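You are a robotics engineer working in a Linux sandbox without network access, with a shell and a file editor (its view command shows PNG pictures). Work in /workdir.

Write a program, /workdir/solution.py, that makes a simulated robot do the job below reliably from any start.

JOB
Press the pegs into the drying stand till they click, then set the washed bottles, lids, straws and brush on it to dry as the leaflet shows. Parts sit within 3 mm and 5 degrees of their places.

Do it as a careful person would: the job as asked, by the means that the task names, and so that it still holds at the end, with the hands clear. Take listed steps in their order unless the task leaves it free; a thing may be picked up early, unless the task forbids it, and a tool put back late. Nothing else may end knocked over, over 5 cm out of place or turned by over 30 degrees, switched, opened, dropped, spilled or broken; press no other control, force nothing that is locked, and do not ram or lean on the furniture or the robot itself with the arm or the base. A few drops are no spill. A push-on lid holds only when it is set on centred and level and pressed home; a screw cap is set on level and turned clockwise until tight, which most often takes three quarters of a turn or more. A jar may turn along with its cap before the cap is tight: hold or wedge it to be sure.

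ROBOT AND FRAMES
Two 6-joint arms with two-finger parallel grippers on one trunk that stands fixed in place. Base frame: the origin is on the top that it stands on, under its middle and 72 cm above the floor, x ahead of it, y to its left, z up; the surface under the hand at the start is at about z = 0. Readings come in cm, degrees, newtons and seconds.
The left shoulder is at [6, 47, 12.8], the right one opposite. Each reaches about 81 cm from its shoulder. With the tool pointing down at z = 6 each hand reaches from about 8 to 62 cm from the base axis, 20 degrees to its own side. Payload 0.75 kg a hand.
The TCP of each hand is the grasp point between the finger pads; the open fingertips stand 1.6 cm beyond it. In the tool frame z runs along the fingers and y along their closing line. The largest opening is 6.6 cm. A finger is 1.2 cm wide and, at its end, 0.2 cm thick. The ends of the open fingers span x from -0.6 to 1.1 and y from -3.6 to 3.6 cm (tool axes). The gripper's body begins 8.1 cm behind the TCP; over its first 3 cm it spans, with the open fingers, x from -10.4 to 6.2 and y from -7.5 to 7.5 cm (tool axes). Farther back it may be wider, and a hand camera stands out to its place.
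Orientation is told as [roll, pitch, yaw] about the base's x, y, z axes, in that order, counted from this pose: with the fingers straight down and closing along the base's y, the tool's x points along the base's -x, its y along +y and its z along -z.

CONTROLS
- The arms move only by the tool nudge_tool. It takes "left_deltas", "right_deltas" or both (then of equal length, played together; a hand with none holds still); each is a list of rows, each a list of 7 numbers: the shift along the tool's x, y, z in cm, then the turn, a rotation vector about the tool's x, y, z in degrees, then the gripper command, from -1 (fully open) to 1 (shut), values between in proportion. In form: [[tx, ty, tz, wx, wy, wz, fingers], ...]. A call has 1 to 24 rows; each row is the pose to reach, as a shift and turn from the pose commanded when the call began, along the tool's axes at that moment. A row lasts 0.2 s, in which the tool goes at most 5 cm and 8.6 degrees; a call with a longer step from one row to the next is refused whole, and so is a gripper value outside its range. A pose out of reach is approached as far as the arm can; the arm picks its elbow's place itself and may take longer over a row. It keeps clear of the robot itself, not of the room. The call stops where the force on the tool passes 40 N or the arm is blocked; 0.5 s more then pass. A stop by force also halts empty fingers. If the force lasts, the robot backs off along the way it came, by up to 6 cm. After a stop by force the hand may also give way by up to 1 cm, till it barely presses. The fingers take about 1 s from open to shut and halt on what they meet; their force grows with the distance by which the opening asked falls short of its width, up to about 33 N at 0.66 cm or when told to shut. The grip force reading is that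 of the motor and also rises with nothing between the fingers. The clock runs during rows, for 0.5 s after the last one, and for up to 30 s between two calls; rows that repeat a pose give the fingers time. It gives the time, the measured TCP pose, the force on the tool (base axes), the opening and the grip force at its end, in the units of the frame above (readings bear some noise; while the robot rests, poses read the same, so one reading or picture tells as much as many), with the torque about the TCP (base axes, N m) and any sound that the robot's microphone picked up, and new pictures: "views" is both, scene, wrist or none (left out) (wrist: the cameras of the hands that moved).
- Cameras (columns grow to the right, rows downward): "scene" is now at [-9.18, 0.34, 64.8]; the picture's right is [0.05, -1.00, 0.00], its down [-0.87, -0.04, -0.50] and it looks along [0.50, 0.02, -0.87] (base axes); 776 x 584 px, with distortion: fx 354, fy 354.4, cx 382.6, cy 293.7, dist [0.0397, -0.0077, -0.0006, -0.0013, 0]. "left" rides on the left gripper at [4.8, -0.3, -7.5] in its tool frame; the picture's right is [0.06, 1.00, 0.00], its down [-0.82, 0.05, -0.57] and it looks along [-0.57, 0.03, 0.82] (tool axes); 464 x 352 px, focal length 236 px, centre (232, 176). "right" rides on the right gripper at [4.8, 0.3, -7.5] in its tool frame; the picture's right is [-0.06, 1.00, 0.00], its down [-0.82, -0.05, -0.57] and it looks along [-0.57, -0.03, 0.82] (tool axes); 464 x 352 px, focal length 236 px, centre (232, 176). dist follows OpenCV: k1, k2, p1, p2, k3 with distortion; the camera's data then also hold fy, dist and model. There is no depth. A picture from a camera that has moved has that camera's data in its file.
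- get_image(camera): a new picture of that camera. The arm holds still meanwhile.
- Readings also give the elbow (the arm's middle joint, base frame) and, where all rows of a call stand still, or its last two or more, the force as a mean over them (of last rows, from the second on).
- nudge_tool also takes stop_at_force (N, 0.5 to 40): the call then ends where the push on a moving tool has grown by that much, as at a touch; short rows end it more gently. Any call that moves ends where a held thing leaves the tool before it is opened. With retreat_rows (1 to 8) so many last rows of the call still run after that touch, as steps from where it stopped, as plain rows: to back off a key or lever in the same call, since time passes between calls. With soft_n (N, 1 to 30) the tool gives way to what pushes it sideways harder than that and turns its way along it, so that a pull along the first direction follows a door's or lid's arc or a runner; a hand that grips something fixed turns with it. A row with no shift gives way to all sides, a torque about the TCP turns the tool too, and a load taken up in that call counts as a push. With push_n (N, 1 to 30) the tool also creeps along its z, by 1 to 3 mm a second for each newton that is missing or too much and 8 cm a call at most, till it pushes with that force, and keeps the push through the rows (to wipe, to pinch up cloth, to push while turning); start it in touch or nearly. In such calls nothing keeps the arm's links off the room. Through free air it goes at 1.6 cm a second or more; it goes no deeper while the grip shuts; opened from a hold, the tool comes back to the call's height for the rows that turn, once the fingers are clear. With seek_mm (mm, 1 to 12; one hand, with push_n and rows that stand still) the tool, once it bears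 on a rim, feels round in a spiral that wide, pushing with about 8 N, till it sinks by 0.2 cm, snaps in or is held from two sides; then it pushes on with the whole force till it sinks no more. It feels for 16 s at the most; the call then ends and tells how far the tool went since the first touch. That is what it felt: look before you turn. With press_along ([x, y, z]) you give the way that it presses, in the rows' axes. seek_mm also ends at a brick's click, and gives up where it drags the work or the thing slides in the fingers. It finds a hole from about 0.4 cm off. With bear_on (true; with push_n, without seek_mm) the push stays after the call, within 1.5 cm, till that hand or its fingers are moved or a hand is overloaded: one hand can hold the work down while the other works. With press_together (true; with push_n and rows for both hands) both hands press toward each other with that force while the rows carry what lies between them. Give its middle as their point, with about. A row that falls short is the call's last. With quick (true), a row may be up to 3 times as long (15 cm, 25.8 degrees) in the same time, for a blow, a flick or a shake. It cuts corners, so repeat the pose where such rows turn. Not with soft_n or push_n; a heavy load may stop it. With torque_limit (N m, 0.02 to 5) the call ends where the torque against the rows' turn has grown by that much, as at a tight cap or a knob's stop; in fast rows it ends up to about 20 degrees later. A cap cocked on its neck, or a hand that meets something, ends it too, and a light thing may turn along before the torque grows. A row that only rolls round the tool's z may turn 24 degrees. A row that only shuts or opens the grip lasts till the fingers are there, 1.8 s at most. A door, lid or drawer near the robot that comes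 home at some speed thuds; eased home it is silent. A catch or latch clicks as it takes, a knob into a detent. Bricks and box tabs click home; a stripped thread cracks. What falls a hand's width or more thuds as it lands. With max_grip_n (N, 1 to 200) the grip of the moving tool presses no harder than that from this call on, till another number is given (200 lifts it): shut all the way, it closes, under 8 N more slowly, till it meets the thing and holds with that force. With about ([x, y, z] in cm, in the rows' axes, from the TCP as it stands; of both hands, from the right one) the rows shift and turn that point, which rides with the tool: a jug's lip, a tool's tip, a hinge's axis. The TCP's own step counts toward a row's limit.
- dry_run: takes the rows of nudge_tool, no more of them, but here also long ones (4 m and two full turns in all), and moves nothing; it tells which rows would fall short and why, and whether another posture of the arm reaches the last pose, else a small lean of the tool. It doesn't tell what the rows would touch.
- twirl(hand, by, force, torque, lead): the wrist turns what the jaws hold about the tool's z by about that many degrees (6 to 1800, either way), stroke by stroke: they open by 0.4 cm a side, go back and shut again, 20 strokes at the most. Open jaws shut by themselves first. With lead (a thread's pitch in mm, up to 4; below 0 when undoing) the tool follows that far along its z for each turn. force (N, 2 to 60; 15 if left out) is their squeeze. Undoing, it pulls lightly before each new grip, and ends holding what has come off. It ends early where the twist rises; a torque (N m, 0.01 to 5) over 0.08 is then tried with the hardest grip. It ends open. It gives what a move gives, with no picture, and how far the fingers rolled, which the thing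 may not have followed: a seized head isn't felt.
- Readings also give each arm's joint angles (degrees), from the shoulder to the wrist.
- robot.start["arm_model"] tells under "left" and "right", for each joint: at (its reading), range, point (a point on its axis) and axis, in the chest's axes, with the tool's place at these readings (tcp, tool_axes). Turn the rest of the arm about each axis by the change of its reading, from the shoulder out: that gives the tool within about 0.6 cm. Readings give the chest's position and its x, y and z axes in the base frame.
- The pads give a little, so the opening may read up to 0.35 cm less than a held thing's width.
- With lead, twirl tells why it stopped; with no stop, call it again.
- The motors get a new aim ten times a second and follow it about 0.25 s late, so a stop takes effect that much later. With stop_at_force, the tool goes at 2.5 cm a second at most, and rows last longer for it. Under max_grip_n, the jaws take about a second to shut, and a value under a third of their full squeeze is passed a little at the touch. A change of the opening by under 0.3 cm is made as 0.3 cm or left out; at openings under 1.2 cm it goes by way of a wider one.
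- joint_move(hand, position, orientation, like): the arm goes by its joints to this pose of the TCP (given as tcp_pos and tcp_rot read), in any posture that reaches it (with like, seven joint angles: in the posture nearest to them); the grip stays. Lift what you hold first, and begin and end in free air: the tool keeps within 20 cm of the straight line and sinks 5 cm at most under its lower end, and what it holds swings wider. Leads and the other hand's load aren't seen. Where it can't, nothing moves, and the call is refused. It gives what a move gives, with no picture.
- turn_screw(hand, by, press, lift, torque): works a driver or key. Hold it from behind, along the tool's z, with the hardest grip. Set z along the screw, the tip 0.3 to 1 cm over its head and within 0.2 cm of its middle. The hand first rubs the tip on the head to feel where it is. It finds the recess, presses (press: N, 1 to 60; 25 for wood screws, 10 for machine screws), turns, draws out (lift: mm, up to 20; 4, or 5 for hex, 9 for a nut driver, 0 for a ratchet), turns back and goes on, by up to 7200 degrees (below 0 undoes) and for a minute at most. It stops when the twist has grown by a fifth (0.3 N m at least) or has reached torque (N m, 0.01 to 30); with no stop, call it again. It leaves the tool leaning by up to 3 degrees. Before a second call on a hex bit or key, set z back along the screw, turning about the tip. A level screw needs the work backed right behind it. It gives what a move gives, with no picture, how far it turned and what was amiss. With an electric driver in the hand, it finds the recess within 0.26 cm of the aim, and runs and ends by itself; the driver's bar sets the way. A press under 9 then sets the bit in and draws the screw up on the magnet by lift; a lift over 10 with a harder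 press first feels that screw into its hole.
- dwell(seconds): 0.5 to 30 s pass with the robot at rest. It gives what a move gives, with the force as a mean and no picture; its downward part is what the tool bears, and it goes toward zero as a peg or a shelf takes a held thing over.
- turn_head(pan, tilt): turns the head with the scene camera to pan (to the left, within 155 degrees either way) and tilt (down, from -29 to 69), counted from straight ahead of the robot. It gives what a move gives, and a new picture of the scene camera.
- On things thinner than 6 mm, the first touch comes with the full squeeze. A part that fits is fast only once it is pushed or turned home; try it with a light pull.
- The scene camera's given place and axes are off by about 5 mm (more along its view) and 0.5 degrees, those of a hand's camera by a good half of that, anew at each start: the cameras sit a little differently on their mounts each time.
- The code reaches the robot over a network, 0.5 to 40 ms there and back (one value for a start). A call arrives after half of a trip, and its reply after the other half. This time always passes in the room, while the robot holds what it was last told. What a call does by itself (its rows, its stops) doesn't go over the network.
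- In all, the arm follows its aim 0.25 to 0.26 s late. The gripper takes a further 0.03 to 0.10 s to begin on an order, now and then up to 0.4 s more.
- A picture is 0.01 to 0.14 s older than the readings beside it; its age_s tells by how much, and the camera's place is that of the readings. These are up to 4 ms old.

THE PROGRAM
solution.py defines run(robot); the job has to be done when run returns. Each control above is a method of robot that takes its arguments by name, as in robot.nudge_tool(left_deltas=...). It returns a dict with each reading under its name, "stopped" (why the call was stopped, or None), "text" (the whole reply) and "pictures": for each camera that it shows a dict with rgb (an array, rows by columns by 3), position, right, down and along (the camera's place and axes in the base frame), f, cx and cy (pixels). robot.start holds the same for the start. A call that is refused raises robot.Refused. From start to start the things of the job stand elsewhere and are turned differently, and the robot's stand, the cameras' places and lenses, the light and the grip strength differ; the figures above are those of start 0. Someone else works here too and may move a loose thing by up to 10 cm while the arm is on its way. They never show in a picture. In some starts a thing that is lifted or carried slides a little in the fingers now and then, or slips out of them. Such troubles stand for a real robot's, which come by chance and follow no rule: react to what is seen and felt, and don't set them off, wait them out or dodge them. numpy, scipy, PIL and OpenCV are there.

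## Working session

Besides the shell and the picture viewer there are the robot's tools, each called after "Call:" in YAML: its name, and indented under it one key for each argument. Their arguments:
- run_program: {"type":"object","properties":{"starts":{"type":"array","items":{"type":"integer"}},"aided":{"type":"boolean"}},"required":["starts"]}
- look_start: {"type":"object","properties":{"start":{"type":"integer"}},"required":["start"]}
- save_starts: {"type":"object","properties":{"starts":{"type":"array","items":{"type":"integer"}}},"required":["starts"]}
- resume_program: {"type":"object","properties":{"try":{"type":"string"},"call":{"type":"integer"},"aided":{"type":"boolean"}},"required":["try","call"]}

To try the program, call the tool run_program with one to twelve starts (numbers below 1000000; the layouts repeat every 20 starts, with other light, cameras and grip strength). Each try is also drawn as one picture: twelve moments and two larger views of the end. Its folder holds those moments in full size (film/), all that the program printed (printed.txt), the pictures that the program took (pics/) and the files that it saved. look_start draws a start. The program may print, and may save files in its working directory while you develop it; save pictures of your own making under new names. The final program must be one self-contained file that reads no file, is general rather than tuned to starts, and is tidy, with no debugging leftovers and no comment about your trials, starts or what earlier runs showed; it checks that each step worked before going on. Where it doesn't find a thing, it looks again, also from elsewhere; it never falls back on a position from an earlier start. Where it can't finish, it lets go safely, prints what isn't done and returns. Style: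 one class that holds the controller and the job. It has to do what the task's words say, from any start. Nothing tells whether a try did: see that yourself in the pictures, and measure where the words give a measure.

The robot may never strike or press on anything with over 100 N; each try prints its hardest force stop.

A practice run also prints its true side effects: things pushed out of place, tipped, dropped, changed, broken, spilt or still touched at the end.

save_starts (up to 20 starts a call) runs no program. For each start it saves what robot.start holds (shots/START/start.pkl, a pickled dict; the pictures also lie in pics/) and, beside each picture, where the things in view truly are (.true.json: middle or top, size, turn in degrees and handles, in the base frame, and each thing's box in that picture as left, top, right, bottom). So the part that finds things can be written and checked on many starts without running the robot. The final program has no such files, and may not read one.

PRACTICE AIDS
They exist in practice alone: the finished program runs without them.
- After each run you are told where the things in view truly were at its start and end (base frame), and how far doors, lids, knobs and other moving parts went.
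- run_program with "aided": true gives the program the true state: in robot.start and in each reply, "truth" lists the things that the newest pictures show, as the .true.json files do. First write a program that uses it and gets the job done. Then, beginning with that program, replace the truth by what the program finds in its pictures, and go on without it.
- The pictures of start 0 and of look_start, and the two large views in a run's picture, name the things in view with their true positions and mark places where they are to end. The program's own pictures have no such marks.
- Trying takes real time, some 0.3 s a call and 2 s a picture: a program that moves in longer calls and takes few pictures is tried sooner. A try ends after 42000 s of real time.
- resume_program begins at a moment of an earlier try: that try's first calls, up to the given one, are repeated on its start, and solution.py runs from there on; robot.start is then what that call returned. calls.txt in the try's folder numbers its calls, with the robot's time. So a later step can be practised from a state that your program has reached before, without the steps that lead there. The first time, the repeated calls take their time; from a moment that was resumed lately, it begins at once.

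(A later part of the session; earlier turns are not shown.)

```bash
cd /workdir; cat p3_job.py
```

```text
SPINS = pose(turn(2, np.arange(0, 360, 15)))
DEPTHS = (.3, .8, 1.2, 1.5)
BACK_OFF = 6.  # from a grip, along the fingers
HOVER = 2.5  # over the point where a part begins to enter its place
ATTEMPTS = 6


class DryingStandJob:
    """The estimate of the scene, the control of the arms and the job itself.

    A step that does not work raises RuntimeError; the job then gets the hands free, looks again and goes on.
    """

    def __init__(self, robot):
        self.robot, self.random = robot, np.random.default_rng(0)
        self.nodes, self.covariance = [], np.zeros((0, 0))
        self.cameras = {'scene': self.add_node(None, self.given_pose(robot.start), [.7] * 3 + [.7] * 3)}
        self.arms = {}
        for hand, side in SIDE.items():
            base = self.add_node(None, pose(t=SHOULDERS[hand]), [.35] * 3 + [.35] * 3)
            arm = self.arms[hand] = self.add_node(base, None, [1.2, 1.5, 1.5, 3.5, 3.5, 3.5])
            vars(arm).update(hand=hand, offset=np.zeros(6), angles=None, grip=-1., load=None, way=np.ones(6))
            mount = pose(turn(2, 3.43 * side) @ turn(1, -35.1) @ turn(2, 90), [4.75, .29 * side, -7.53])
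            self.cameras[hand] = self.add_node(arm, mount, [.18, .18, .35, .3, .3, .3])
        self.stand = self.add_body(STAND)
        self.places = self.leaflet()
        self.parts = [self.add_body(place.kind) for place in self.places]
        self.bare, self.clicked = np.zeros(len(TABLE_GRID), bool), False
        self.read(robot.start)

    @staticmethod
    def leaflet():
        """The places on the stand in the leaflet's order: where each part's origin rests and where it enters."""
        def place(kind, at, rest, entry, support=None):
            return Record(kind=kind, pose=pose(t=[*at, rest]), entry=entry - rest, support=support, part=None,
                          slack=.09 if kind is STRAW else .13, snaps=kind in (TALL_PEG, MUSHROOM_PEG))
        seat = SOCKET_TOP - 1.2
        tall = [place(TALL_PEG, at, seat, SOCKET_TOP) for at in BACK_ROW]
        short = [place(MUSHROOM_PEG, at, seat, SOCKET_TOP) for at in FRONT_ROW]
        bottles = [place(kind, at, seat + 1.56, seat + TALL_PEG.top, peg) for kind, at, peg in zip(BOTTLES, BACK_ROW, tall)]
        top = seat + MUSHROOM_PEG.top
        lids = [place(kind, at, top - 1.8, top, peg) for kind, at, peg in zip(LIDS, FRONT_ROW, short)]
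        straws = [place(STRAW, at, STAND_FLOOR, SMALL_TUBE_TOP) for at in SMALL_TUBES]
        return tall + short + bottles[::-1] + lids[::-1] + [place(BRUSH, BIG_TUBE, STAND_FLOOR, BIG_TUBE_TOP)] + straws

    # ------------------------------------------------------------ the estimate

    def add_node(self, parent, T, spread):
        """Six unknowns: the error of a pose relative to its parent or, without a pose, of an arm's joints."""
        first = len(self.covariance)
        node = Record(parent=parent, pose=T, number=len(self.nodes), slot=slice(first, first + 6))
        self.nodes.append(node)
        self.covariance = np.pad(self.covariance, (0, 6))
        self.covariance[node.slot, node.slot] = np.diag(np.radians(spread) if T is None else self.sigmas(spread)) ** 2
        return node

    def add_body(self, kind):
        body = self.add_node(None, pose(), np.ones(6))
        vars(body).update(kind=kind, found=False, ever_found=False, fast=False)
        return body

    @staticmethod
    def sigmas(spread):
        return np.r_[spread[:3], np.radians(spread[3:])]

    @staticmethod
    def given_pose(reply):
        picture = reply['pictures']['scene']
        u, _, v = np.linalg.svd(np.array([picture['right'], picture['down'], picture['along']], float).T)
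        return pose(u @ v, picture['position'])

    def where(self, node):
        if node is None:
            return pose()
        if node.pose is None:
            return self.where(node.parent) @ forward(node.hand, node.angles + node.offset).tool
        return self.where(node.parent) @ node.pose

    def twists(self, node):
        """How a node moves with each unknown."""
        if node is None:
            return np.zeros((6, len(self.covariance)))
        twists = self.twists(node.parent)
        if node.pose is None:
            chain = forward(node.hand, node.angles + node.offset)
            twists[:, node.slot] += adjoint(self.where(node.parent)) @ joint_twists(chain)
        else:
            twists[:, node.slot] += adjoint(self.where(node))
        return twists

    def correct(self, change):
        for node in self.nodes:
            step = change[node.slot]
            if node.pose is None:
                node.offset = node.offset + np.degrees(step)
            else:
                node.pose = node.pose @ pose(cv2.Rodrigues(step[3:])[0], step[:3])

    def loosen(self, node, spread):
        """Adds doubt about a pose: along the hand's axes if it is held, else along the table's, about its middle."""
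        T = self.where(node)
        if node.parent is not None and node.parent.pose is None:
            axes = self.where(node.parent)
        else:
            axes = pose(t=T[:3, 3] + T[:3, 2] * getattr(getattr(node, 'kind', None), 'top', 0) / 2)
        root = adjoint(invert(T) @ axes) * self.sigmas(spread)
        self.covariance[node.slot, node.slot] += root @ root.T

    def assume(self, body, parent, T, spread):
        """Forgets what was known of a body and takes it to be at T, relative to its new parent."""
        body.parent, body.pose, body.found, body.ever_found = parent, T, True, True
        self.covariance[body.slot], self.covariance[:, body.slot] = 0, 0
        self.loosen(body, spread)

    def read(self, reply):
        """Takes over the readings; the farther a joint has gone, the less its error is known."""
        self.reading = reply
        self.clicked |= 'snap' in reply['text'] or 'click' in reply['text']
        for hand, arm in self.arms.items():
            roll, pitch, yaw = reply[hand + '_tcp_rot']
            tool = pose(turn(2, yaw) @ turn(1, pitch) @ turn(0, roll) @ TOOL_DOWN, reply[hand + '_tcp_pos'] - SHOULDERS[hand])
            angles, joints = inverse(hand, tool), np.delete(reply[hand + '_joint angles'], 2)
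            angles = angles if (abs(angles - joints) < 3).all() else joints
            if arm.angles is not None:
                drift = np.radians([.05, .05, .05, .12, .12, .12]) ** 2 * length(angles - arm.angles) / 60
                self.covariance[arm.slot, arm.slot] += np.diag(drift)
            arm.angles, arm.opening = angles, reply[hand + '_grip_width']

    def aim_view(self, view):
        T = self.where(view.node)
        view.R, view.t = T[:3, :3], T[:3, 3]

    def known(self):
        return [body for body in [self.stand] + self.parts if body.found]

    def stage_known(self, view):
        return [item for body in self.known() for item in stage(view, body.kind, self.where(body), body.number)]

    def balls(self, hand, q, opening):
        arm = self.arms[hand]
        return carry(arm.parent.pose, arm_balls(forward(hand, q + arm.offset), opening))

    def hidden_by_arms(self, eye, points):
        middles = np.vstack([self.balls(hand, arm.angles, arm.opening) for hand, arm in self.arms.items()])
        return behind_balls(eye, points, middles, np.tile(BALL_RADII + .1, 2))

    def expected_edges(self, view, nodes):
        """The edges that these bodies (for an arm: its fingers) should show, and how their pixels move."""
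        self.aim_view(view)
        staged, numbers = self.stage_known(view), [node.number for node in nodes]
        groups = [solid_edges(view, staged, numbers)]
        if self.stand.number in numbers:
            rim = rim_edges(view, self.where(self.stand), self.stand.number)
            groups.append(select(rim, cast(view, project(view, rim.points)[0], staged)[1] == NONE))
        edges = join(groups)
        if len(edges.points):
            inner = project(view, edges.points)[0] - 1.5 * edges.normals
            black = (sample(view.black, inner[None])[0] > .5) & (edges.colour != DARK)
            edges = select(edges, ~black & ~self.hidden_by_arms(view.t, edges.points))
        arm = view.node.parent
        if arm is not None and arm.number in numbers:
            edges = join([edges, finger_edges(view, self.where(arm), arm.opening, arm.number)])
        edges.motion = np.zeros((len(edges.points), 2, len(self.covariance)))
        for number in np.unique(edges.owner):
            chosen = edges.owner == number
            relative = self.twists(self.nodes[number]) - self.twists(view.node)
            edges.motion[chosen] = pixel_motion(view, edges.points[chosen]) @ relative
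        return edges

    def coarse_search(self, views, nodes, root):
        """Tries many corrections that the doubt allows; gives the best, in units of that doubt."""
        groups = [(view, self.expected_edges(view, nodes)) for view in views]
        groups = [(view, select(edges, slice(None, None, len(edges.points) // 130 + 1)))
                  for view, edges in groups if len(edges.points)]
        if not groups:
            return np.zeros(len(root))
        motion = np.vstack([edges.motion for _, edges in groups]) @ root
        _, strengths, ways = np.linalg.svd(motion.reshape(-1, len(root)), full_matrices=False)
        if strengths[0] < 1.5 * np.sqrt(len(motion)) or len(motion) < 8:
            return np.zeros(len(root))
        # a shift along the edges hardly changes the fit, so it can be tried in wide steps to the last
        across = np.einsum('ni,nij->nj', np.vstack([edges.normals for _, edges in groups]), motion @ ways[:7].T)
        _, strengths, mix = np.linalg.svd(across, full_matrices=False)
        spread, ways, best = strengths / np.sqrt(len(motion)), mix @ ways[:7], np.zeros((1, 7))
        for pixels, count in ((1e3, int(min(12 * spread[0] * spread[1], 5000)) + 300), (3, 600), (1.5, 400), (.7, 400), (.4, 300)):
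            noise = self.random.normal(size=(count, len(ways))) * np.minimum(1.1, pixels / (spread + 1e-9))
            tries = np.vstack([best, best[self.random.integers(len(best), size=count)] + noise])
            score = sum(contrast(view, project(view, edges.points)[0] + np.tensordot(tries, edges.motion @ (root @ ways.T), (1, 2)),
                                 edges, 2.2).sum(1) for view, edges in groups)
            best = tries[np.argsort(.004 * (tries ** 2).sum(1) - score / len(motion))[:8]]
        return best[0] @ ways

    def fit(self, views, nodes, focus):
        """Corrects the estimate by the edges of these nodes. Gives the change and, for each node, the number of
        its edge points in view and the share of them that were found."""
        root, size = np.linalg.cholesky(self.covariance + 1e-12 * np.eye(len(self.covariance))), len(self.covariance)
        taken = self.coarse_search(views, focus or nodes, root)
        self.correct(root @ taken)
        for reach in (8, 5, 3.5, 2.5):
            rows, offsets, weights, owners, slack, widening = [], [], [], [], [], []
            for view in views:
                edges = self.expected_edges(view, nodes)
                row = np.einsum('ni,nij->nj', edges.normals, edges.motion) @ root
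                scale = view.f[0] / project(view, edges.points)[1]
                noise = np.hypot(.45, .025 * scale)
                limit = np.clip(3 * length(row), 2.5, reach) + .03 * scale
                offset, found = find_edges(view, edges, limit)
                crowd = np.bincount(edges.owner, minlength=1)[edges.owner] / 25
                rows.append(row)
                offsets.append(np.where(found, offset, 99))
                weights.append(found / np.maximum(noise, limit / 5) ** 2 / crowd.clip(1))
                owners.append(edges.owner)
                slack.append(np.maximum(1.5 * noise, limit / 4))
                # every outline may look a little wider or narrower than it is, in each picture anew
                widening.append((edges.owner[:, None] == np.unique(edges.owner)) * .6 * noise[:, None])
            offset, weight, owner, slack = (np.concatenate(values) for values in (offsets, weights, owners, slack))
            columns = np.cumsum([0] + [block.shape[1] for block in widening])
            A = np.c_[np.vstack(rows), np.vstack([np.pad(block, ((0, 0), (first, columns[-1] - first - block.shape[1])))
                                                  for block, first in zip(widening, columns)])]
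            step, before = np.zeros(A.shape[1]), np.pad(taken, (0, columns[-1]))
            for _ in range(4):
                weighted = A * (weight / (1 + ((offset - A @ step) / slack) ** 2))[:, None]
                information = np.eye(len(step)) + weighted.T @ A
                step = np.linalg.solve(information, weighted.T @ offset - before)
            self.correct(root @ step[:size])
            taken = taken + step[:size]
        self.covariance = root @ np.linalg.inv(information)[:size, :size] @ root.T
        good = abs(offset - A @ step) < 1.3 * slack
        return {node.number: ((owner == node.number).sum(), good[owner == node.number].sum() / max((owner == node.number).sum(), 1))
                for node in nodes}

    def observe(self, views, focus=(), alone=False):
        """Fits all that is known (or the focus alone) to the views, leaving out what they contradict. Gives two
        lists of numbers: the bodies that the views confirm and those that they contradict."""
        bodies, wrong = list(focus) if alone else self.known(), []
        covariance = self.covariance.copy()
        saved = [(node, name, getattr(node, name)) for node in self.nodes for name in ('pose', 'offset') if hasattr(node, name)]
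        while bodies:
            tally = self.fit(views, bodies, [body for body in focus if body.number not in wrong])
            needed = {body.number: .5 if any(body is other for other in focus) else .35 for body in bodies}
            failed = [number for number, (count, share) in tally.items() if count >= 12 and share < needed[number]]
            if not failed:
                return [number for number, (count, _) in tally.items() if count >= 12], wrong
            wrong += failed
            bodies = [body for body in bodies if body.number not in wrong]
            self.covariance = covariance.copy()
            for node, name, value in saved:
                setattr(node, name, value)
        return [], wrong

    # ------------------------------------------------------------ looking for things

    def look(self, *names):
        """New pictures of these cameras, with the readings that belong to them."""
        rows = {hand + '_deltas': [[0] * 6 + [arm.grip]] for hand, arm in self.arms.items() if hand in names}
        shown = 'scene' if not rows else 'both' if 'scene' in names else 'wrist'
        reply = self.robot.nudge_tool(**rows or {'left_deltas': [[0] * 6 + [self.arms['left'].grip]]}, views=shown)
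        self.read(reply)
        return [develop(reply['pictures'][name], self.cameras[name]) for name in names]

    def confirm(self, views, *bodies):
        """Measures bodies anew, allowing for a small and then a larger shift; raises if one is not there."""
        for wide in (False, True):
            for body in bodies:
                if body.parent is not None and body.parent.pose is None:
                    self.loosen(body, [.8, .04, .8, 1, 9, 1] if wide else [.1, .01, .1, .2, 1.2, .2])
                elif body is self.stand:
                    self.loosen(body, [1, 1, 0, 0, 0, 4] if wide else [.15, .15, 0, 0, 0, .5])
                else:
                    self.loosen(body, [.8, .8, .4, 5, 5, 6] if wide else [.2, .2, .03, .3, .3, 1])
            seen, _ = self.observe(views, bodies)
            bodies = [body for body in bodies if body.number not in seen or self.doubled(body)]
            if not bodies:
                return
        for body in bodies:
            body.found = body.parent is not None and body.parent.pose is None
        raise RuntimeError(f'the {bodies[0].kind.name} is not seen where it should be')

    def middle(self, body):
        return carry(self.where(body), body.kind.anchor[None])[0]

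    def doubled(self, body):
        return any(other is not body and other.found and other.kind is body.kind
                   and length(self.middle(other) - self.middle(body)) < .7 for other in self.parts)

    def unexplained(self, view, colour):
        """Pixels of a colour that lie over the table and belong to nothing known."""
        if colour == WHITE:
            ground = cv2.morphologyEx(view.value, cv2.MORPH_OPEN, np.ones((13, 13), np.uint8))
            mask = (view.value > 1.2 * ground) & (view.like[WHITE] > .5) & (view.value > 1.15 * np.median(view.value))
        else:
            mask = view.like[colour] > .6
        uv = np.c_[columns, rows][(rows + columns) % 2 == 0].astype(float)
        spots = on_level(view, uv, 1.5 if colour == WHITE else 5)
        keep = ((spots[:, :2] > TABLE_LOW) & (spots[:, :2] < TABLE_HIGH)).all(1) & ~(spots[:, :2] > LEAFLET_CORNER + 2).all(1)
        if colour == WHITE and self.stand.found:
            beside = abs(carry(invert(self.where(self.stand)), spots)[:, :2]) - STAND_HALF
            keep &= abs(beside.max(1)) > 1
        uv, staged = uv[keep], self.stage_known(view)
        for shift in ((0, 0), (2, 0), (-2, 0), (0, 2), (0, -2)):
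            uv = uv[cast(view, uv + shift, staged)[1] != colour]
        return uv

    def agreement(self, views, kind, guess):
        """How well a guess from the first view fits the others, when it may slide a little along its ray."""
        ray = carry(guess.pose, kind.anchor[None])[0] - views[0].t
        slides = np.linspace(-1, 1.8, 11)[:, None] * ray / ray[2]
        total, count = np.full(len(slides), guess.score * guess.size), guess.size
        for view in views[1:]:
            edges = kind_edges(view, kind, guess.pose, 6)
            uv, depth = project(view, edges.points)
            edges = select(edges, (cast(view, uv, view.staged)[0] > depth - 1) & ~self.hidden_by_arms(view.t, edges.points))
            if len(edges.points):
                total += contrast(view, project(view, edges.points + slides[:, None])[0], edges, 2.5).sum(1)
                count += len(edges.points)
        return Record(score=total.max() / count + .04 * guess.usual, pose=pose(t=slides[total.argmax()] * (count > guess.size)) @ guess.pose)

    def detect(self, views, kinds=(*BOTTLES, TALL_PEG, MUSHROOM_PEG, *LIDS, BRUSH, STRAW)):
        """Looks all over the first view for missing things, the large ones first; the other views tell how they lie."""
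        view = views[0]
        for kind in kinds:
            missing = [body for body in [self.stand] + self.parts if body.kind is kind and not body.found]
            guesses, failures = {}, 0
            while missing and failures < 6:
                for each in views:
                    self.aim_view(each)
                    each.staged = self.stage_known(each)
                pixels = self.unexplained(view, kind.colour)
                cells = (pixels // 70) @ [1, 100]
                patches = [patch for patch in zip(*np.unique(cells, return_counts=True)) if patch[1] > 5]
                for patch in set(patches) - set(guesses):
                    matches = sorted(match(view, kind, pixels[cells == patch[0]]), key=lambda guess: -guess.score)
                    guesses[patch] = [self.agreement(views, kind, guess) for guess in matches[:20] if guess.score > .4]
                best = max((guess for patch in patches for guess in guesses[patch]), key=lambda guess: guess.score, default=None)
                if best is None or best.score < .45:
                    break
                best.score = 0
                if self.adopt(views, missing[0], best.pose):
                    missing.pop(0)
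                else:
                    failures += 1

    def adopt(self, views, body, T):
        """Takes a guessed pose for a body if its outline fits there."""
        kind, before = body.kind, (body.parent, body.pose, body.ever_found)
        if kind is BRUSH:
            head = np.array([(x, y, z) for x in (-.6, .6) for y in (-.6, .6) for z in np.linspace(14, 17.5, 12)])
            T = max(T, T @ pose(turn(1, 180), Z * kind.top), key=lambda end: roughness(views[0], carry(end, head)))
        upright = abs(T[2, 2]) > .99
        self.assume(body, None, T, [.7, .7, .02, .05, .05, 3] if kind is STAND
                    else [.5, .5, .4, 1, 1, 1] if upright else [.6, .6, .6, 4, 4, 5])
        if body.number in self.observe(views, [body], alone=kind is not STAND)[0] and not self.doubled(body):
            return True
        body.found, (body.parent, body.pose, body.ever_found) = False, before
        return False

    def survey(self):
        """Checks all things against new pictures from every camera, and looks for those that are gone."""
        views = self.look('scene', *self.arms)
        if self.stand.found:
            self.loosen(self.stand, [.1, .1, 0, 0, 0, .3])
        wrong = self.observe(views)[1]
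        if self.stand.number in wrong or not self.stand.found:
            self.stand.found = False
            self.detect(views[:1], [STAND])
            wrong = self.observe(views)[1]
        for body in (self.nodes[number] for number in wrong):
            if body.parent is None:
                body.found = False
            elif self.stand.found or body.parent is not self.stand:
                with suppress(RuntimeError):
                    self.confirm(views, body)
        for place in self.places:
            if place.part is not None and not place.part.found:
                place.part = None
        self.detect(views)
        visible = in_frame(views[0], TABLE_GRID) & ~self.hidden_by_arms(views[0].t, TABLE_GRID)
        self.bare[visible] = sample(views[0].wood, project(views[0], TABLE_GRID[visible])[0][None])[0] > .5
```

```bash
cd /workdir; sed -n 1,290p p4_act.py
```

```text
    # ------------------------------------------------------------ moving

    def joints(self, hand, tools):
        """The joint readings at which the tool truly has these poses."""
        arm = self.arms[hand]
        return inverse(hand, invert(arm.parent.pose) @ tools) - arm.offset

    def tool_at(self, hand, q):
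        arm = self.arms[hand]
        return arm.parent.pose @ forward(hand, q + arm.offset).tool

    def play(self, hand, aims, rest=1, **options):
        """Sends joint aims as rows, and raises if the arm is stopped or its load is gone."""
        arm = self.arms[hand]
        aims = np.vstack([subdivide(hand, np.vstack([arm.aim, aims]), 4.6, 8)] + [aims[-1:]] * rest)
        for batch in np.array_split(aims, (len(aims) + 23) // 24):
            moves = invert(forward(hand, arm.aim).tool) @ forward(hand, batch).tool
            rows = [[*map(float, np.r_[move[:3, 3], rotation_vector(move[:3, :3])]), arm.grip] for move in moves]
            reply = self.robot.nudge_tool(**{hand + '_deltas': rows}, **options)
            self.read(reply)
            arm.aim = batch[-1]
            if reply['stopped']:
                self.set_aim(hand, arm.angles)
            if arm.load is not None and arm.opening < arm.held_width - .45:
                part, arm.load = arm.load, None
                part.parent, part.pose, part.found = None, self.where(part), False
                raise RuntimeError(f'the {part.kind.name} has slipped out of the {hand} hand')
            if reply['stopped']:
                raise RuntimeError(reply['stopped'])

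    def set_aim(self, hand, aim):
        """Rows count from the robot's own aim, which drifts and is changed by stops: this makes it a known one."""
        arm = self.arms[hand]
        arm.aim, arm.bias = aim, np.zeros(6)
        tool = forward(hand, aim).tool
        R = tool[:3, :3] @ TOOL_DOWN
        angles = np.degrees([np.arctan2(R[2, 1], R[2, 2]), -np.arcsin(R[2, 0].clip(-1, 1)), np.arctan2(R[1, 0], R[0, 0])])
        try:
            self.read(self.robot.joint_move(hand=hand, position=(tool[:3, 3] + SHOULDERS[hand]).tolist(),
                                            orientation=angles.tolist(), like=np.insert(aim, 2, 0).tolist()))
        except self.robot.Refused:
            pass  # the robot's aim is then close by, and the bias takes up the rest

    def follow(self, hand, path, step, free=True):
        """Follows a joint path, aiming each joint beyond its goal by its dead zone, and slows down at the end.
        In free air, what is left over is learnt for the next move."""
        arm = self.arms[hand]
        goals = subdivide(hand, np.vstack([arm.angles, path]), step, min(2.5 * step, 7))
        before = goals[-2] if len(goals) > 1 else arm.angles
        goals = np.vstack([goals[:-1], before + np.array([[.65], [1]]) * (goals[-1] - before)])
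        aims, reached = [], arm.angles
        for goal, middle, half in zip(goals, *dead_zone(hand, goals)):
            moving = abs(goal - reached) > .03
            arm.way, reached = np.where(moving, np.sign(goal - reached), arm.way), np.where(moving, goal, reached)
            aims.append(goal - middle + arm.way * half - arm.bias)
        self.play(hand, np.array(aims), rest=2)
        if free:
            if self.miss(hand, goals[-1]) > 1.3:
                self.set_aim(hand, arm.angles - dead_zone(hand, arm.angles)[0])
                raise RuntimeError(f'the {hand} arm does not get where it is sent')
            arm.bias = (arm.bias + .3 * (arm.angles - goals[-1])).clip(-1, 1)

    def miss(self, hand, goal):
        """How far the tool, or a point a hand's width from it, is from where these joint angles put it."""
        error = invert(forward(hand, goal).tool) @ forward(hand, self.arms[hand].angles).tool
        return length(error[:3, 3]) + 6 * np.radians(length(rotation_vector(error[:3, :3])))

    def glide(self, hand, tool, step=1.2, free=True):
        """Moves the tool straight to a pose."""
        start = self.where(self.arms[hand])
        twist = np.radians(rotation_vector(start[:3, :3].T @ tool[:3, :3]))
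        shares = np.linspace(0, 1, int(length(tool[:3, 3] - start[:3, 3]) / step + 8 * length(twist)) + 2)[1:]
        path = self.joints(hand, np.array([pose(start[:3, :3] @ cv2.Rodrigues(twist * share)[0],
                                                start[:3, 3] + share * (tool[:3, 3] - start[:3, 3])) for share in shares]))
        hops = abs(np.diff(np.vstack([self.arms[hand].angles, path]), axis=0))
        if not ((path > JOINT_LOW - 6) & (path < JOINT_HIGH + 2) & (hops < 40)).all():
            raise RuntimeError(f'the {hand} arm cannot go straight to its pose')
        self.follow(hand, path, 1.2 * step, free)

    def set_fingers(self, hand, opening, squeeze=200):
        arm = self.arms[hand]
        arm.grip = float(np.clip(1 - 2 * opening / FULL_OPENING, -1, 1))
        self.play(hand, arm.aim[None], rest=3 if opening == 0 else 1, max_grip_n=squeeze)

    def force(self, hand):
        return np.array(self.reading[hand + '_wrist_force'])

    def press(self, hand, point, force):
        """Brings the push of the tool toward this force, straight down on a point: each joint's aim is changed
        by the torque that it lacks. Friction blurs the sideways readings, so they count less."""
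        arm = self.arms[hand]
        chain, felt = forward(hand, arm.angles + arm.offset), self.force(hand)
        felt = np.r_[felt, np.cross(chain.tool[:3, 3], felt) + 100 * np.array(self.reading[hand + '_ft_torque'])]
        upward = np.r_[Z, np.cross(carry(invert(arm.parent.pose), point[None])[0], Z)]
        lacking = ((felt[2] - force) * upward + .4 * (felt - felt[2] * upward)) @ joint_twists(chain) / 100
        self.play(hand, np.linspace(arm.aim, arm.aim + np.degrees(lacking / STIFFNESS), 4)[1:], rest=1)

    def relax(self, hand):
        """Aims the joints where they stand, so that the tool presses no more."""
        arm = self.arms[hand]
        self.play(hand, np.linspace(arm.aim, arm.angles - dead_zone(hand, arm.angles)[0] - arm.bias, 4)[1:])

    # ------------------------------------------------------------ planning

    def obstacles(self, hand, without=None, other_arm=True):
        """All that this hand must keep clear of, as cylinders."""
        cylinders = [cylinder(*piece) for piece in ROBOT_FRAME]
        for body in [self.stand] + self.parts:
            T = self.where(body)
            if not body.ever_found or body is without or body is self.arms[hand].load:
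                continue
            if body is self.stand:
                pieces = [(shape.at, shape.at + Z * shape.h.max(), shape.r.max()) for shape in STAND.solids]
            else:
                pieces = [(Z * low, Z * high, radius) for low, high, radius in body.kind.hull]
            cylinders += [cylinder(*carry(T, np.array([a, b])), radius) for a, b, radius in pieces]
        if other_arm:
            cylinders += self.as_obstacles(self.other(hand), self.arms[self.other(hand)].angles[None])
        return np.array(cylinders)

    def as_obstacles(self, hand, postures):
        coarse = ~IS_FINGER | (np.arange(len(IS_FINGER)) % 3 == 0)
        return [[*middle, *Z, 0, 0, radius + 1.5] for balls in self.balls(hand, postures, FULL_OPENING / 2)
                for middle, radius in zip(balls[coarse], BALL_RADII[coarse])]

    @staticmethod
    def other(hand):
        return 'left' if hand == 'right' else 'right'

    def clearance(self, hand, postures, opening, obstacles, floor=RIM_HEIGHT, load=None):
        """The least gap round the arm and its load for each posture; the fingers may go down to the floor."""
        radii = np.where(IS_FINGER, BALL_RADII, BALL_RADII + .4)[:-3]  # the last balls sit in the arm's own base
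        floors = np.where(IS_FINGER, floor, max(floor, RIM_HEIGHT))[:-3]
        balls = self.balls(hand, postures, opening)[:, :-3]
        if load is not None:
            extra = surface_balls(load.kind)
            balls = np.concatenate([balls, carry(self.tool_at(hand, postures) @ load.pose, extra[:, :3])], 1)
            radii, floors = np.r_[radii, extra[:, 3]], np.r_[floors, np.full(len(extra), floor)]
        gaps = np.concatenate([cylinder_gaps(some, obstacles) for some in np.array_split(balls, len(balls) // 40 + 1)])
        leaflet = np.maximum((LEAFLET_CORNER - balls[..., :2]).max(-1), balls[..., 2] - LEAFLET_TOP)
        walls = (([26, 0] - np.array([-18, -68])) - abs(balls[..., :2] - [26, 0])).min(-1)
        return (np.minimum.reduce([gaps, leaflet, walls, balls[..., 2] - floors]) - radii).min(1)

    def travel(self, hand, goal, floor=RIM_HEIGHT):
        """Takes the arm to a posture by the shortest and lowest clear way."""
        arm = self.arms[hand]
        if not np.isfinite(goal).all():
            raise RuntimeError(f'the {hand} arm cannot reach its pose')
        ends, obstacles = np.array([arm.angles, goal]), self.obstacles(hand)
        tools = self.tool_at(hand, ends)
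        gaps = self.clearance(hand, ends, arm.opening, obstacles, floor, arm.load)
        routes = [ends]
        for rise in (2, 4, 7, 10, 14, 19, 25):
            for lifts in (np.full(2, rise), (tools[:, 2, 3].min() + rise - tools[:, 2, 3]).clip(0)):
                above = self.joints(hand, pose(t=lifts[:, None] * Z) @ tools)
                above = np.where(np.isfinite(posture_cost(above))[:, None], above, ends - np.outer(lifts, np.eye(6)[1]))
                routes.append(np.array([ends[0], *above, ends[1]]))
                for _ in range(8):
                    aside = above.mean(0) + self.random.normal(size=6) * [15, 14, 14, 20, 15, 20] - [0, 10, -6, 0, 0, 0]
                    routes.append(np.array([ends[0], above[0], aside.clip(JOINT_LOW, JOINT_HIGH), above[1], ends[1]]))
        best, least = None, -.6
        for route in sorted(routes, key=lambda route: length(np.diff(route, axis=0) * [1, 1.5, 1.5, .3, .5, .2]).sum()):
            path = subdivide(hand, route, 1.6, 5)
            gone = np.cumsum(length(np.diff(self.balls(hand, np.vstack([ends[:1], path]), 0), axis=0)).max(1))
            wanted = np.minimum.reduce([gaps[0] + .25 * gone, gaps[1] + .25 * (gone[-1] - gone), np.full(len(path), 1.8)])
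            spare = (self.clearance(hand, path, arm.opening, obstacles, floor, arm.load) - wanted).min()
            if spare > least:
                best, least = route, spare
            if spare > -.2:
                break
        if best is None:
            raise RuntimeError(f'the {hand} arm finds no clear way')
        self.follow(hand, best[1:], 2.5)

    def park(self, hand, floor=RIM_HEIGHT):
        """Takes a hand to the side of the table, from where its camera overlooks it."""
        side = SIDE[hand]
        goal = self.joints(hand, pose(pointing(90 * side, -20) @ TOOL_DOWN, [28, -49 * side, 28]))
        if self.miss(hand, goal) > 2:
            self.travel(hand, goal, floor)

    def view_from(self, hand, target, distance, liking, obstacles, floor=RIM_HEIGHT):
        """The best posture for a hand's camera to see a point, given a cost for each azimuth and elevation."""
        azimuth, elevation = (grid.ravel() for grid in np.meshgrid(np.arange(0, 360, 12), np.arange(20, 90, 10)))
        R = pointing(azimuth, elevation - 73) @ TOOL_DOWN
        eyes = target - distance * R @ turn(1, -17)[:, 2]
        postures = self.joints(hand, pose(R, eyes - R @ self.cameras[hand].pose[:3, 3]))
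        cost = posture_cost(postures) + liking(azimuth, elevation, eyes) + length(postures - self.arms[hand].angles) / 300
        cost[np.isnan(cost)] = np.inf
        good = np.flatnonzero(np.isfinite(cost))
        if len(good):
            gaps = self.clearance(hand, postures[good], FULL_OPENING, obstacles, floor)
            cost[good] += np.where(gaps > 1.5, 4 * np.exp(1.5 - gaps), np.inf)
        return postures[cost.argmin()] if np.isfinite(cost.min()) else None

    @staticmethod
    def grips_of(kind):
        """All ways to take a kind of part: the tool in the part's frame, the width there and a cost."""
        ways = [(height, lean, depth, .4 * i + .35 * k + 1.2 * depth ** 2) for i, height in enumerate(kind.grips)
                for k, lean in enumerate(kind.leans) for depth in DEPTHS]
        shape = kind.solids[0]
        return Record(poses=np.array([grip_pose(*way[:3]) for way in ways]), cost=np.array([way[3] for way in ways]),
                      heights=[way[0] for way in ways], width=2 * np.interp(kind.grips[0], shape.h, shape.r))

    def stations(self, hand, tools, rise):
        """Postures for each grip: at it, backed off half and all the way, and lifted half and all the way."""
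        return self.joints(hand, np.stack([tools, *(tools @ pose(t=-Z * BACK_OFF * share) for share in (.45, 1)),
                                           *(pose(t=Z * rise * share) @ tools for share in (.5, 1))]))

    def grip_costs(self, hand, kind, T, grips, width, rise, obstacles):
        """For a part at T: the cost of the best spin of each grip about the part's axis, and the tool's pose."""
        axis = T[:3, 2]
        tilt = angle_between(axis, Z)
        level = pose(pointing(np.degrees(np.arctan2(axis[1], axis[0])), tilt), T[:3, 3])
        tools = level @ SPINS @ grips[:, None]
        postures = self.stations(hand, tools, rise)
        cost = posture_cost(postures).max(0) + 30 * tools[..., 2, 1] ** 2
        cost[(tools[..., 2, 2] > -.2) | (abs(tools[..., 2, 1]) > .55) | ~(abs(postures - postures[0]).max((0, 3)) < 70)] = np.inf
        floor = np.clip(T[2, 3] - resting_height(kind, tilt), 0, STAND_FLOOR) - .1
        for station in postures:
            good = np.isfinite(cost)
            if good.any():
                gaps = self.clearance(hand, station[good], self.open_width(width), obstacles, floor)
                cost[good] += np.where(gaps > 0, 2 * np.exp(-gaps / .35), np.inf)
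        return cost.min(1), tools[np.arange(len(grips)), cost.argmin(1)]

    @staticmethod
    def open_width(width):
        return min(width + 1.8, FULL_OPENING)

    def lift_for(self, part):
        """How far a part must go straight up to be free."""
        middle, stand = self.middle(part), self.where(self.stand)
        near = [place.entry + place.pose[2, 3] + stand[2, 3] for place in self.places if place.kind is part.kind
                and length((stand @ place.pose)[:2, 3] - middle[:2]) < 2.5]
        return max([3.] + [top + 1.5 - self.where(part)[2, 3] for top in near if self.where(part)[2, 2] > .8])

    def plan(self, part, place):
        """A hand and a grip that take a part to its place or, failing that, to a spot on the table for a new grip."""
        kind, grips = part.kind, self.grips_of(part.kind)
        hands = sorted(self.arms, key=lambda hand: length(SHOULDERS[hand] - self.middle(part)))
        poses = [part.pose] + [part.pose @ pose(turn(1, 180), Z * kind.top)] * (kind is STRAW)
        picks, puts, plans = {}, {}, []
        for hand in hands:
            puts[hand] = self.grip_costs(hand, kind, self.where(self.stand) @ place.pose, grips.poses, grips.width,
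                                         place.entry + HOVER, self.obstacles(hand, part, other_arm=False))
            for T in poses:
                picks[hand] = self.grip_costs(hand, kind, self.where(part.parent) @ T, grips.poses, grips.width,
                                              self.lift_for(part), self.obstacles(hand, other_arm=False))
                plans.append(self.best_plan(hand, grips, T, picks[hand], puts[hand], place, 0))
            if min(plan.cost for plan in plans) < 12:
                break
        if not np.isfinite(min(plan.cost for plan in plans)):
            tilt = next((tilt for tilt in kind.rests if 60 < tilt < 120), 90)
            for spot in self.free_spots(part):
                for azimuth in range(0, 360, 30):
                    R = pointing(azimuth, tilt)
                    T = pose(R, spot - R @ Z * kind.top / 2 * [1, 1, 0] + Z * resting_height(kind, tilt))
                    lying = {hand: self.grip_costs(hand, kind, T, grips.poses, grips.width, 3,
                                                   self.obstacles(hand, part, other_arm=False)) for hand in hands}
                    onward = min((lying[hand][0] + puts[hand][0] + grips.cost).min() for hand in hands)
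                    goal = Record(pose=T, entry=0, slack=.4, snaps=False, kind=None)
                    plans += [self.best_plan(hand, grips, poses[-1], picks[hand], lying[hand], goal, onward) for hand in hands]
        plan = min(plans, key=lambda plan: plan.cost)
        if not np.isfinite(plan.cost):
            raise RuntimeError(f'there is no way to grip the {kind.name}')
        if plan.part_pose is not part.pose:
            self.assume(part, part.parent, plan.part_pose, [.3, .3, .2, 1, 1, 1])
        return plan

    @staticmethod
    def best_plan(hand, grips, T, picks, puts, goal, onward):
        cost = picks[0] + puts[0] + grips.cost + onward
        best = cost.argmin()
        return Record(hand=hand, cost=cost[best], part_pose=T, pick=picks[1][best], put=puts[1][best], goal=goal,
                      height=grips.heights[best], width=grips.width)

    def free_spots(self, part):
        """A few spots on the bare table, well apart, with the nearest to the part first."""
        room = part.kind.hull[:, 1].max() / 2 + 2
        spots = []
        for spot in sorted(TABLE_GRID[self.bare][::3], key=lambda spot: length(spot - self.middle(part))):
            around = length(TABLE_GRID - spot) < room
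            if around.sum() > 3 * room ** 2 and self.bare[around].mean() > .97 and all(length(spot - other) > 7 for other in spots):
                spots.append(spot)
        return spots[:5]

    def station_helper(self, plan, part):
        """Puts the idle hand where its camera sees the place from the side, clear of the working arm."""
```

```bash
cd /workdir; sed -n 290,560p p4_act.py
```

```text
        """Puts the idle hand where its camera sees the place from the side, clear of the working arm."""
        hand, helper = plan.hand, self.other(plan.hand)
        if plan.goal.kind is None:
            return self.park(helper)
        working = np.vstack([self.stations(hand, plan.pick, self.lift_for(part))[::2],
                             self.stations(hand, plan.put, plan.goal.entry + HOVER)[::2]])
        target = (self.where(self.stand) @ plan.goal.pose)[:3, 3] + Z * (min(plan.goal.entry, 6) + 2)
        own = np.degrees(np.arctan2(plan.put[1, 2], plan.put[0, 2]))
        things = self.obstacles(helper, part, other_arm=False)
        arm = np.array(self.as_obstacles(hand, working[3:4])) - np.eye(9)[8] * 1.5

        def liking(azimuth, elevation, eyes):
            lines = eyes[:, None] + np.linspace(.05, .88, 18)[:, None] * (target - eyes)[:, None]
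            hidden = cylinder_gaps(lines, np.vstack([things, arm])).min(1) < .5
            return 3 * np.cos(np.radians(azimuth - own)) ** 2 + ((elevation - 35) / 25) ** 2 + 5 * hidden
        obstacles = np.vstack([things, self.as_obstacles(hand, working)])
        for distance in (23, 30):
            posture = self.view_from(helper, target, distance, liking, obstacles)
            if posture is not None:
                if self.clearance(helper, posture[None], FULL_OPENING, self.obstacles(helper))[0] < 1.5:
                    self.park(hand)
                self.set_fingers(helper, FULL_OPENING)
                return self.travel(helper, posture)
        self.park(helper)

    # ------------------------------------------------------------ the job

    def calibrate(self):
        """Finds the stand, and the errors of each arm and its camera from looks at the fingers and at the stand."""
        high = 15  # over all that may stand on the trays
        views = {name: develop(picture, self.cameras[name]) for name, picture in self.robot.start['pictures'].items()}
        for hand, arm in self.arms.items():
            self.fit([views[hand]], [arm], [arm])
        for hand, arm in self.arms.items():
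            self.set_aim(hand, arm.angles - dead_zone(hand, arm.angles)[0])
        self.detect([views['scene']], [STAND])
        for hand in self.arms:
            self.park(hand, high)
        if not self.stand.found:
            self.search(self.stand)
        for hand, arm in self.arms.items():
            for aside, steep in ((0, 60), (-60, 50), (50, 50), (-30, 80)):
                def liking(azimuth, elevation, _):
                    return 8 * (1 - np.cos(np.radians(azimuth - SIDE[hand] * (65 + aside)))) + ((elevation - steep) / 15) ** 2
                posture = self.view_from(hand, self.where(self.stand)[:3, 3], 36, liking, self.obstacles(hand), high)
                if posture is not None:
                    self.travel(hand, posture, high)
                    self.observe(self.look(hand, 'scene'), [self.stand])
            self.park(hand, high)
        self.survey()

    def search(self, body):
        """Looks for a thing with the arms out of the way."""
        for hand in self.arms:
            self.park(hand)
        self.survey()
        if not body.found:
            raise RuntimeError(f'the {body.kind.name} is nowhere to be seen')

    def grip(self, part, plan):
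        """Closes the fingers on a part, aiming by sight on the way in."""
        hand, arm = plan.hand, self.arms[plan.hand]
        grip = invert(self.where(part)) @ plan.pick
        self.set_fingers(hand, self.open_width(plan.width))
        self.travel(hand, self.joints(hand, plan.pick @ pose(t=-Z * BACK_OFF)))
        self.set_aim(hand, arm.aim)
        for back in (2.2, 0):
            self.confirm(self.look(hand, 'scene'), part)
            tool = self.where(part) @ grip
            if length(tool[:3, 3] - plan.pick[:3, 3]) > 1.2 or angle_between(tool[:3, 2], plan.pick[:3, 2]) > 8:
                raise RuntimeError(f'the {part.kind.name} lies otherwise than planned')
            self.glide(hand, tool @ pose(t=-Z * back), step=.8)
        if self.miss(hand, self.joints(hand, tool)) > .25:
            self.glide(hand, tool)
        self.set_fingers(hand, 0, part.kind.squeeze)
        if not -.5 < arm.opening - plan.width < .3:
            part.found = False
            raise RuntimeError(f'the grip on the {part.kind.name} is {arm.opening} cm wide')
        # the pads centre the part and square it up
        T = invert(self.where(arm)) @ self.where(part)
        axis = T[:3, 2] * [1, 0, 1] / length(T[[0, 2], 2])
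        origin = (T[:3, 3] + T[:3, 2] * plan.height) * [1, 0, 1] - axis * plan.height
        self.assume(part, arm, pose(np.c_[np.cross(Y, axis), Y, axis], origin), [.15, .05, .15, .8, 2, .8])
        arm.load, arm.held_width = part, arm.opening

    def pick(self, part, plan):
        hand, rise = plan.hand, self.lift_for(part)
        self.grip(part, plan)
        self.glide(hand, pose(t=Z * rise) @ self.where(self.arms[hand]))
        self.confirm(self.look(hand, 'scene'), part)

    def goal_pose(self, goal):
        return goal.pose if goal.kind is None else self.where(self.stand) @ goal.pose

    def offset_from(self, part, goal):
        """A part's origin in the frame of its goal, and the angle between their axes."""
        T = invert(self.goal_pose(goal)) @ self.where(part)
        if part.kind is STRAW and T[2, 2] < 0:
            T = T @ pose(turn(1, 180), Z * STRAW.top)
        return T[:3, 3], angle_between(T[:3, 2], Z)

    def inspect(self, hand, part, goal):
        """Measures a part against its goal with both hands' cameras; gives its offset and tilt."""
        if goal.kind is None:
            self.confirm(self.look(hand, 'scene'), part)
        else:
            self.confirm(self.look(hand, self.other(hand), 'scene'), part, self.stand)
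        return self.offset_from(part, goal)

    def lower_to(self, hand, goal, rise, step=.6, free=True):
        """Moves the held part straight to this height over its goal, with its axis along the goal's."""
        arm, target = self.arms[hand], self.goal_pose(goal)
        heading = invert(target) @ self.where(arm) @ arm.load.pose
        spin = np.degrees(np.arctan2(heading[1, 0] - heading[0, 1], heading[0, 0] + heading[1, 1]))
        self.glide(hand, pose(t=Z * rise) @ target @ pose(turn(2, spin)) @ invert(arm.load.pose), step, free)
        return self.offset_from(arm.load, goal)[0]

    def put(self, hand, goal):
        """Brings the held part over its goal, lines it up by sight, lowers it and lets go."""
        arm = self.arms[hand]
        part = arm.load
        cost, tools = self.grip_costs(hand, part.kind, self.goal_pose(goal), invert(part.pose)[None], arm.opening,
                                      goal.entry + HOVER, self.obstacles(hand))
        if not np.isfinite(cost[0]):
            raise RuntimeError(f'the {part.kind.name} cannot be set down as it is held')
        self.travel(hand, self.joints(hand, pose(t=Z * (goal.entry + HOVER)) @ tools[0]))
        self.clicked = False
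        for _ in range(4):
            self.line_up(hand, goal)
            if self.enter(hand, goal) or self.clicked:
                break
            self.lower_to(hand, goal, goal.entry + 1.2, free=False)
        else:
            raise RuntimeError(f'the {part.kind.name} does not go in')
        if goal.snaps:
            part.fast = self.snap(hand, self.where(part)[:3, 3], 1.6)
            self.straighten(hand, goal)
        self.set_free(hand, goal)

    def line_up(self, hand, goal):
        """Brings the held part just over its entry. Corrections ride on moves downward, which are the most exact."""
        for _ in range(4):
            offset, tilt = self.inspect(hand, self.arms[hand].load, goal)
            if length(offset[:2]) < .3 and tilt < 2 and .7 < offset[2] - goal.entry < 1.7:
                break
            if length(offset[:2]) > 1 or tilt > 6 or offset[2] < goal.entry + 1.5:
                self.lower_to(hand, goal, goal.entry + HOVER)
            self.lower_to(hand, goal, goal.entry + 1.2)
        for tries in range(5):
            for rise in (1.6, 1.1) if tries else ():
                self.lower_to(hand, goal, goal.entry + rise)
            if length(self.lower_to(hand, goal, goal.entry + .45, step=.4)[:2]) < goal.slack + .015 * tries:
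                return

    def enter(self, hand, goal):
        """Lowers a lined-up part into or over its place; tells whether it went as far as it goes without force."""
        if goal.entry:
            self.lower_to(hand, goal, goal.entry - .8, step=.3, free=False)
            offset, _ = self.inspect(hand, self.arms[hand].load, goal)
            if offset[2] > goal.entry - (.05 if goal.snaps else .35) or length(offset[:2]) > .4:
                return False
        rises = [] if goal.snaps else np.r_[np.arange(goal.entry - 3, 1, -3), .6 if goal.entry > 2 else [], -.25]
        return all(self.lower_to(hand, goal, rise, .6 if rise > 0 else .25, False)[2] < max(rise, 0) + .5 for rise in rises)

    def snap(self, hand, point, travel):
        """Presses down at a point, harder and harder, and tells whether a peg clicked before the tool slid off."""
        arm = self.arms[hand]
        start, point = point, carry(invert(self.where(arm)), point[None])
        for force in (10, 16, 21, 26, 30, 32, 33, 33):
            now = carry(self.where(arm), point)[0]
            if self.clicked or length((now - start)[:2]) > .8 or start[2] - now[2] > travel:
                break
            self.press(hand, now, force)
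        return self.clicked

    def straighten(self, hand, goal):
        """A peg has play in its socket and stays as it is left: sets the held one upright."""
        part = self.arms[hand].load
        self.relax(hand)
        for _ in range(4):
            offset, tilt = self.inspect(hand, part, goal)
            if tilt < 1 or length(offset[:2]) > .5:
                return
            self.lower_to(hand, goal, offset[2] - .5, step=.25, free=False)

    def set_free(self, hand, goal):
        """Lets go of a part that rests on its goal, and measures how it sits."""
        part = self.arms[hand].load
        self.relax(hand)
        self.let_go(hand, None if goal.kind is None else self.stand)
        self.inspect(hand, part, goal)

    def let_go(self, hand, parent):
        """Opens the fingers and draws them back; what they held now belongs to this parent."""
        arm = self.arms[hand]
        part, arm.load = arm.load, None
        if part is not None:
            self.assume(part, parent, invert(self.where(parent)) @ self.where(part), [.15, .15, .2, 2, 2, 2])
        self.set_fingers(hand, self.open_width(arm.opening))
        self.glide(hand, self.where(arm) @ pose(t=-Z * BACK_OFF))

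    def push_home(self, part, place):
        """Presses on the top of a peg that stands in its socket, with the tips of the shut fingers."""
        leans = (15, 25, 35, 5, 45)
        pushes = np.array([pose(turn(1, -lean) @ TOOL_DOWN, Z * part.kind.top) @ pose(t=-FINGERTIP) for lean in leans])
        plans = []
        for hand in self.arms:
            cost, tools = self.grip_costs(hand, part.kind, self.goal_pose(place) @ pose(t=Z * .6), pushes, 0, HOVER,
                                          self.obstacles(hand, part, other_arm=False))
            plans += [Record(hand=hand, cost=cost[i] + .3 * i, pick=tool, put=tool, goal=place) for i, tool in enumerate(tools)]
        plan = min(plans, key=lambda plan: plan.cost)
        if not np.isfinite(plan.cost):
            raise RuntimeError(f'there is no way to press the {part.kind.name}')
        hand, arm = plan.hand, self.arms[plan.hand]
        self.station_helper(plan, part)
        self.travel(hand, self.joints(hand, pose(t=Z * HOVER) @ plan.pick))
        self.set_fingers(hand, 0, 10)
        self.inspect(hand, part, place)
        top, self.clicked = carry(self.where(part), Z[None] * part.kind.top)[0], False
        for rise in (1.2, .45, -.4):
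            self.glide(hand, pose(plan.pick[:3, :3], top + Z * rise) @ pose(t=-FINGERTIP), step=.4, free=rise > 0)
        part.fast = self.snap(hand, carry(self.where(arm), FINGERTIP[None])[0], 1.6)
        self.relax(hand)
        self.glide(hand, pose(t=Z * 4) @ self.where(arm))
        self.set_fingers(hand, FULL_OPENING)
        self.inspect(hand, part, place)

    def sits(self, part, place):
        offset, tilt = self.offset_from(part, place)
        if place.snaps and not (part.fast and tilt < 2.5):
            return False
        return length(offset[:2]) < .25 and abs(offset[2]) < .25 and tilt < 4.5

    def in_socket(self, part, place):
        offset, tilt = self.offset_from(part, place)
        return place.snaps and length(offset[:2]) < .4 and offset[2] < place.entry - .1 and tilt < 9

    def fill(self, place):
        """One go at a place: takes a fitting part there or to the table for another grip, or sets a peg right."""
        self.survey()
        taken = [other.part for other in self.places]
        free = [part for part in self.parts if part.kind is place.kind and not any(part is other for other in taken)]
        if not any(part.found for part in free):
            self.search(free[0])
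        target = self.goal_pose(place)[:3, 3]
        part = min((part for part in free if part.found), key=lambda part: length(self.where(part)[:3, 3] - target))
        if self.in_socket(part, place) and not part.fast:
            self.push_home(part, place)
        else:
            plan = self.plan(part, place)
            self.station_helper(plan, part)
            if self.in_socket(part, place):
                self.grip(part, plan)
                self.straighten(plan.hand, place)
                self.set_free(plan.hand, place)
            else:
                self.pick(part, plan)
                self.put(plan.hand, plan.goal)
        if self.sits(part, place):
            place.part = part

    def run(self):
        self.calibrate()
        for place in self.places:
            for _ in range(4):
                if place.part is None:
                    self.fill(place)


def run(robot):
    DryingStandJob(robot).run()
```

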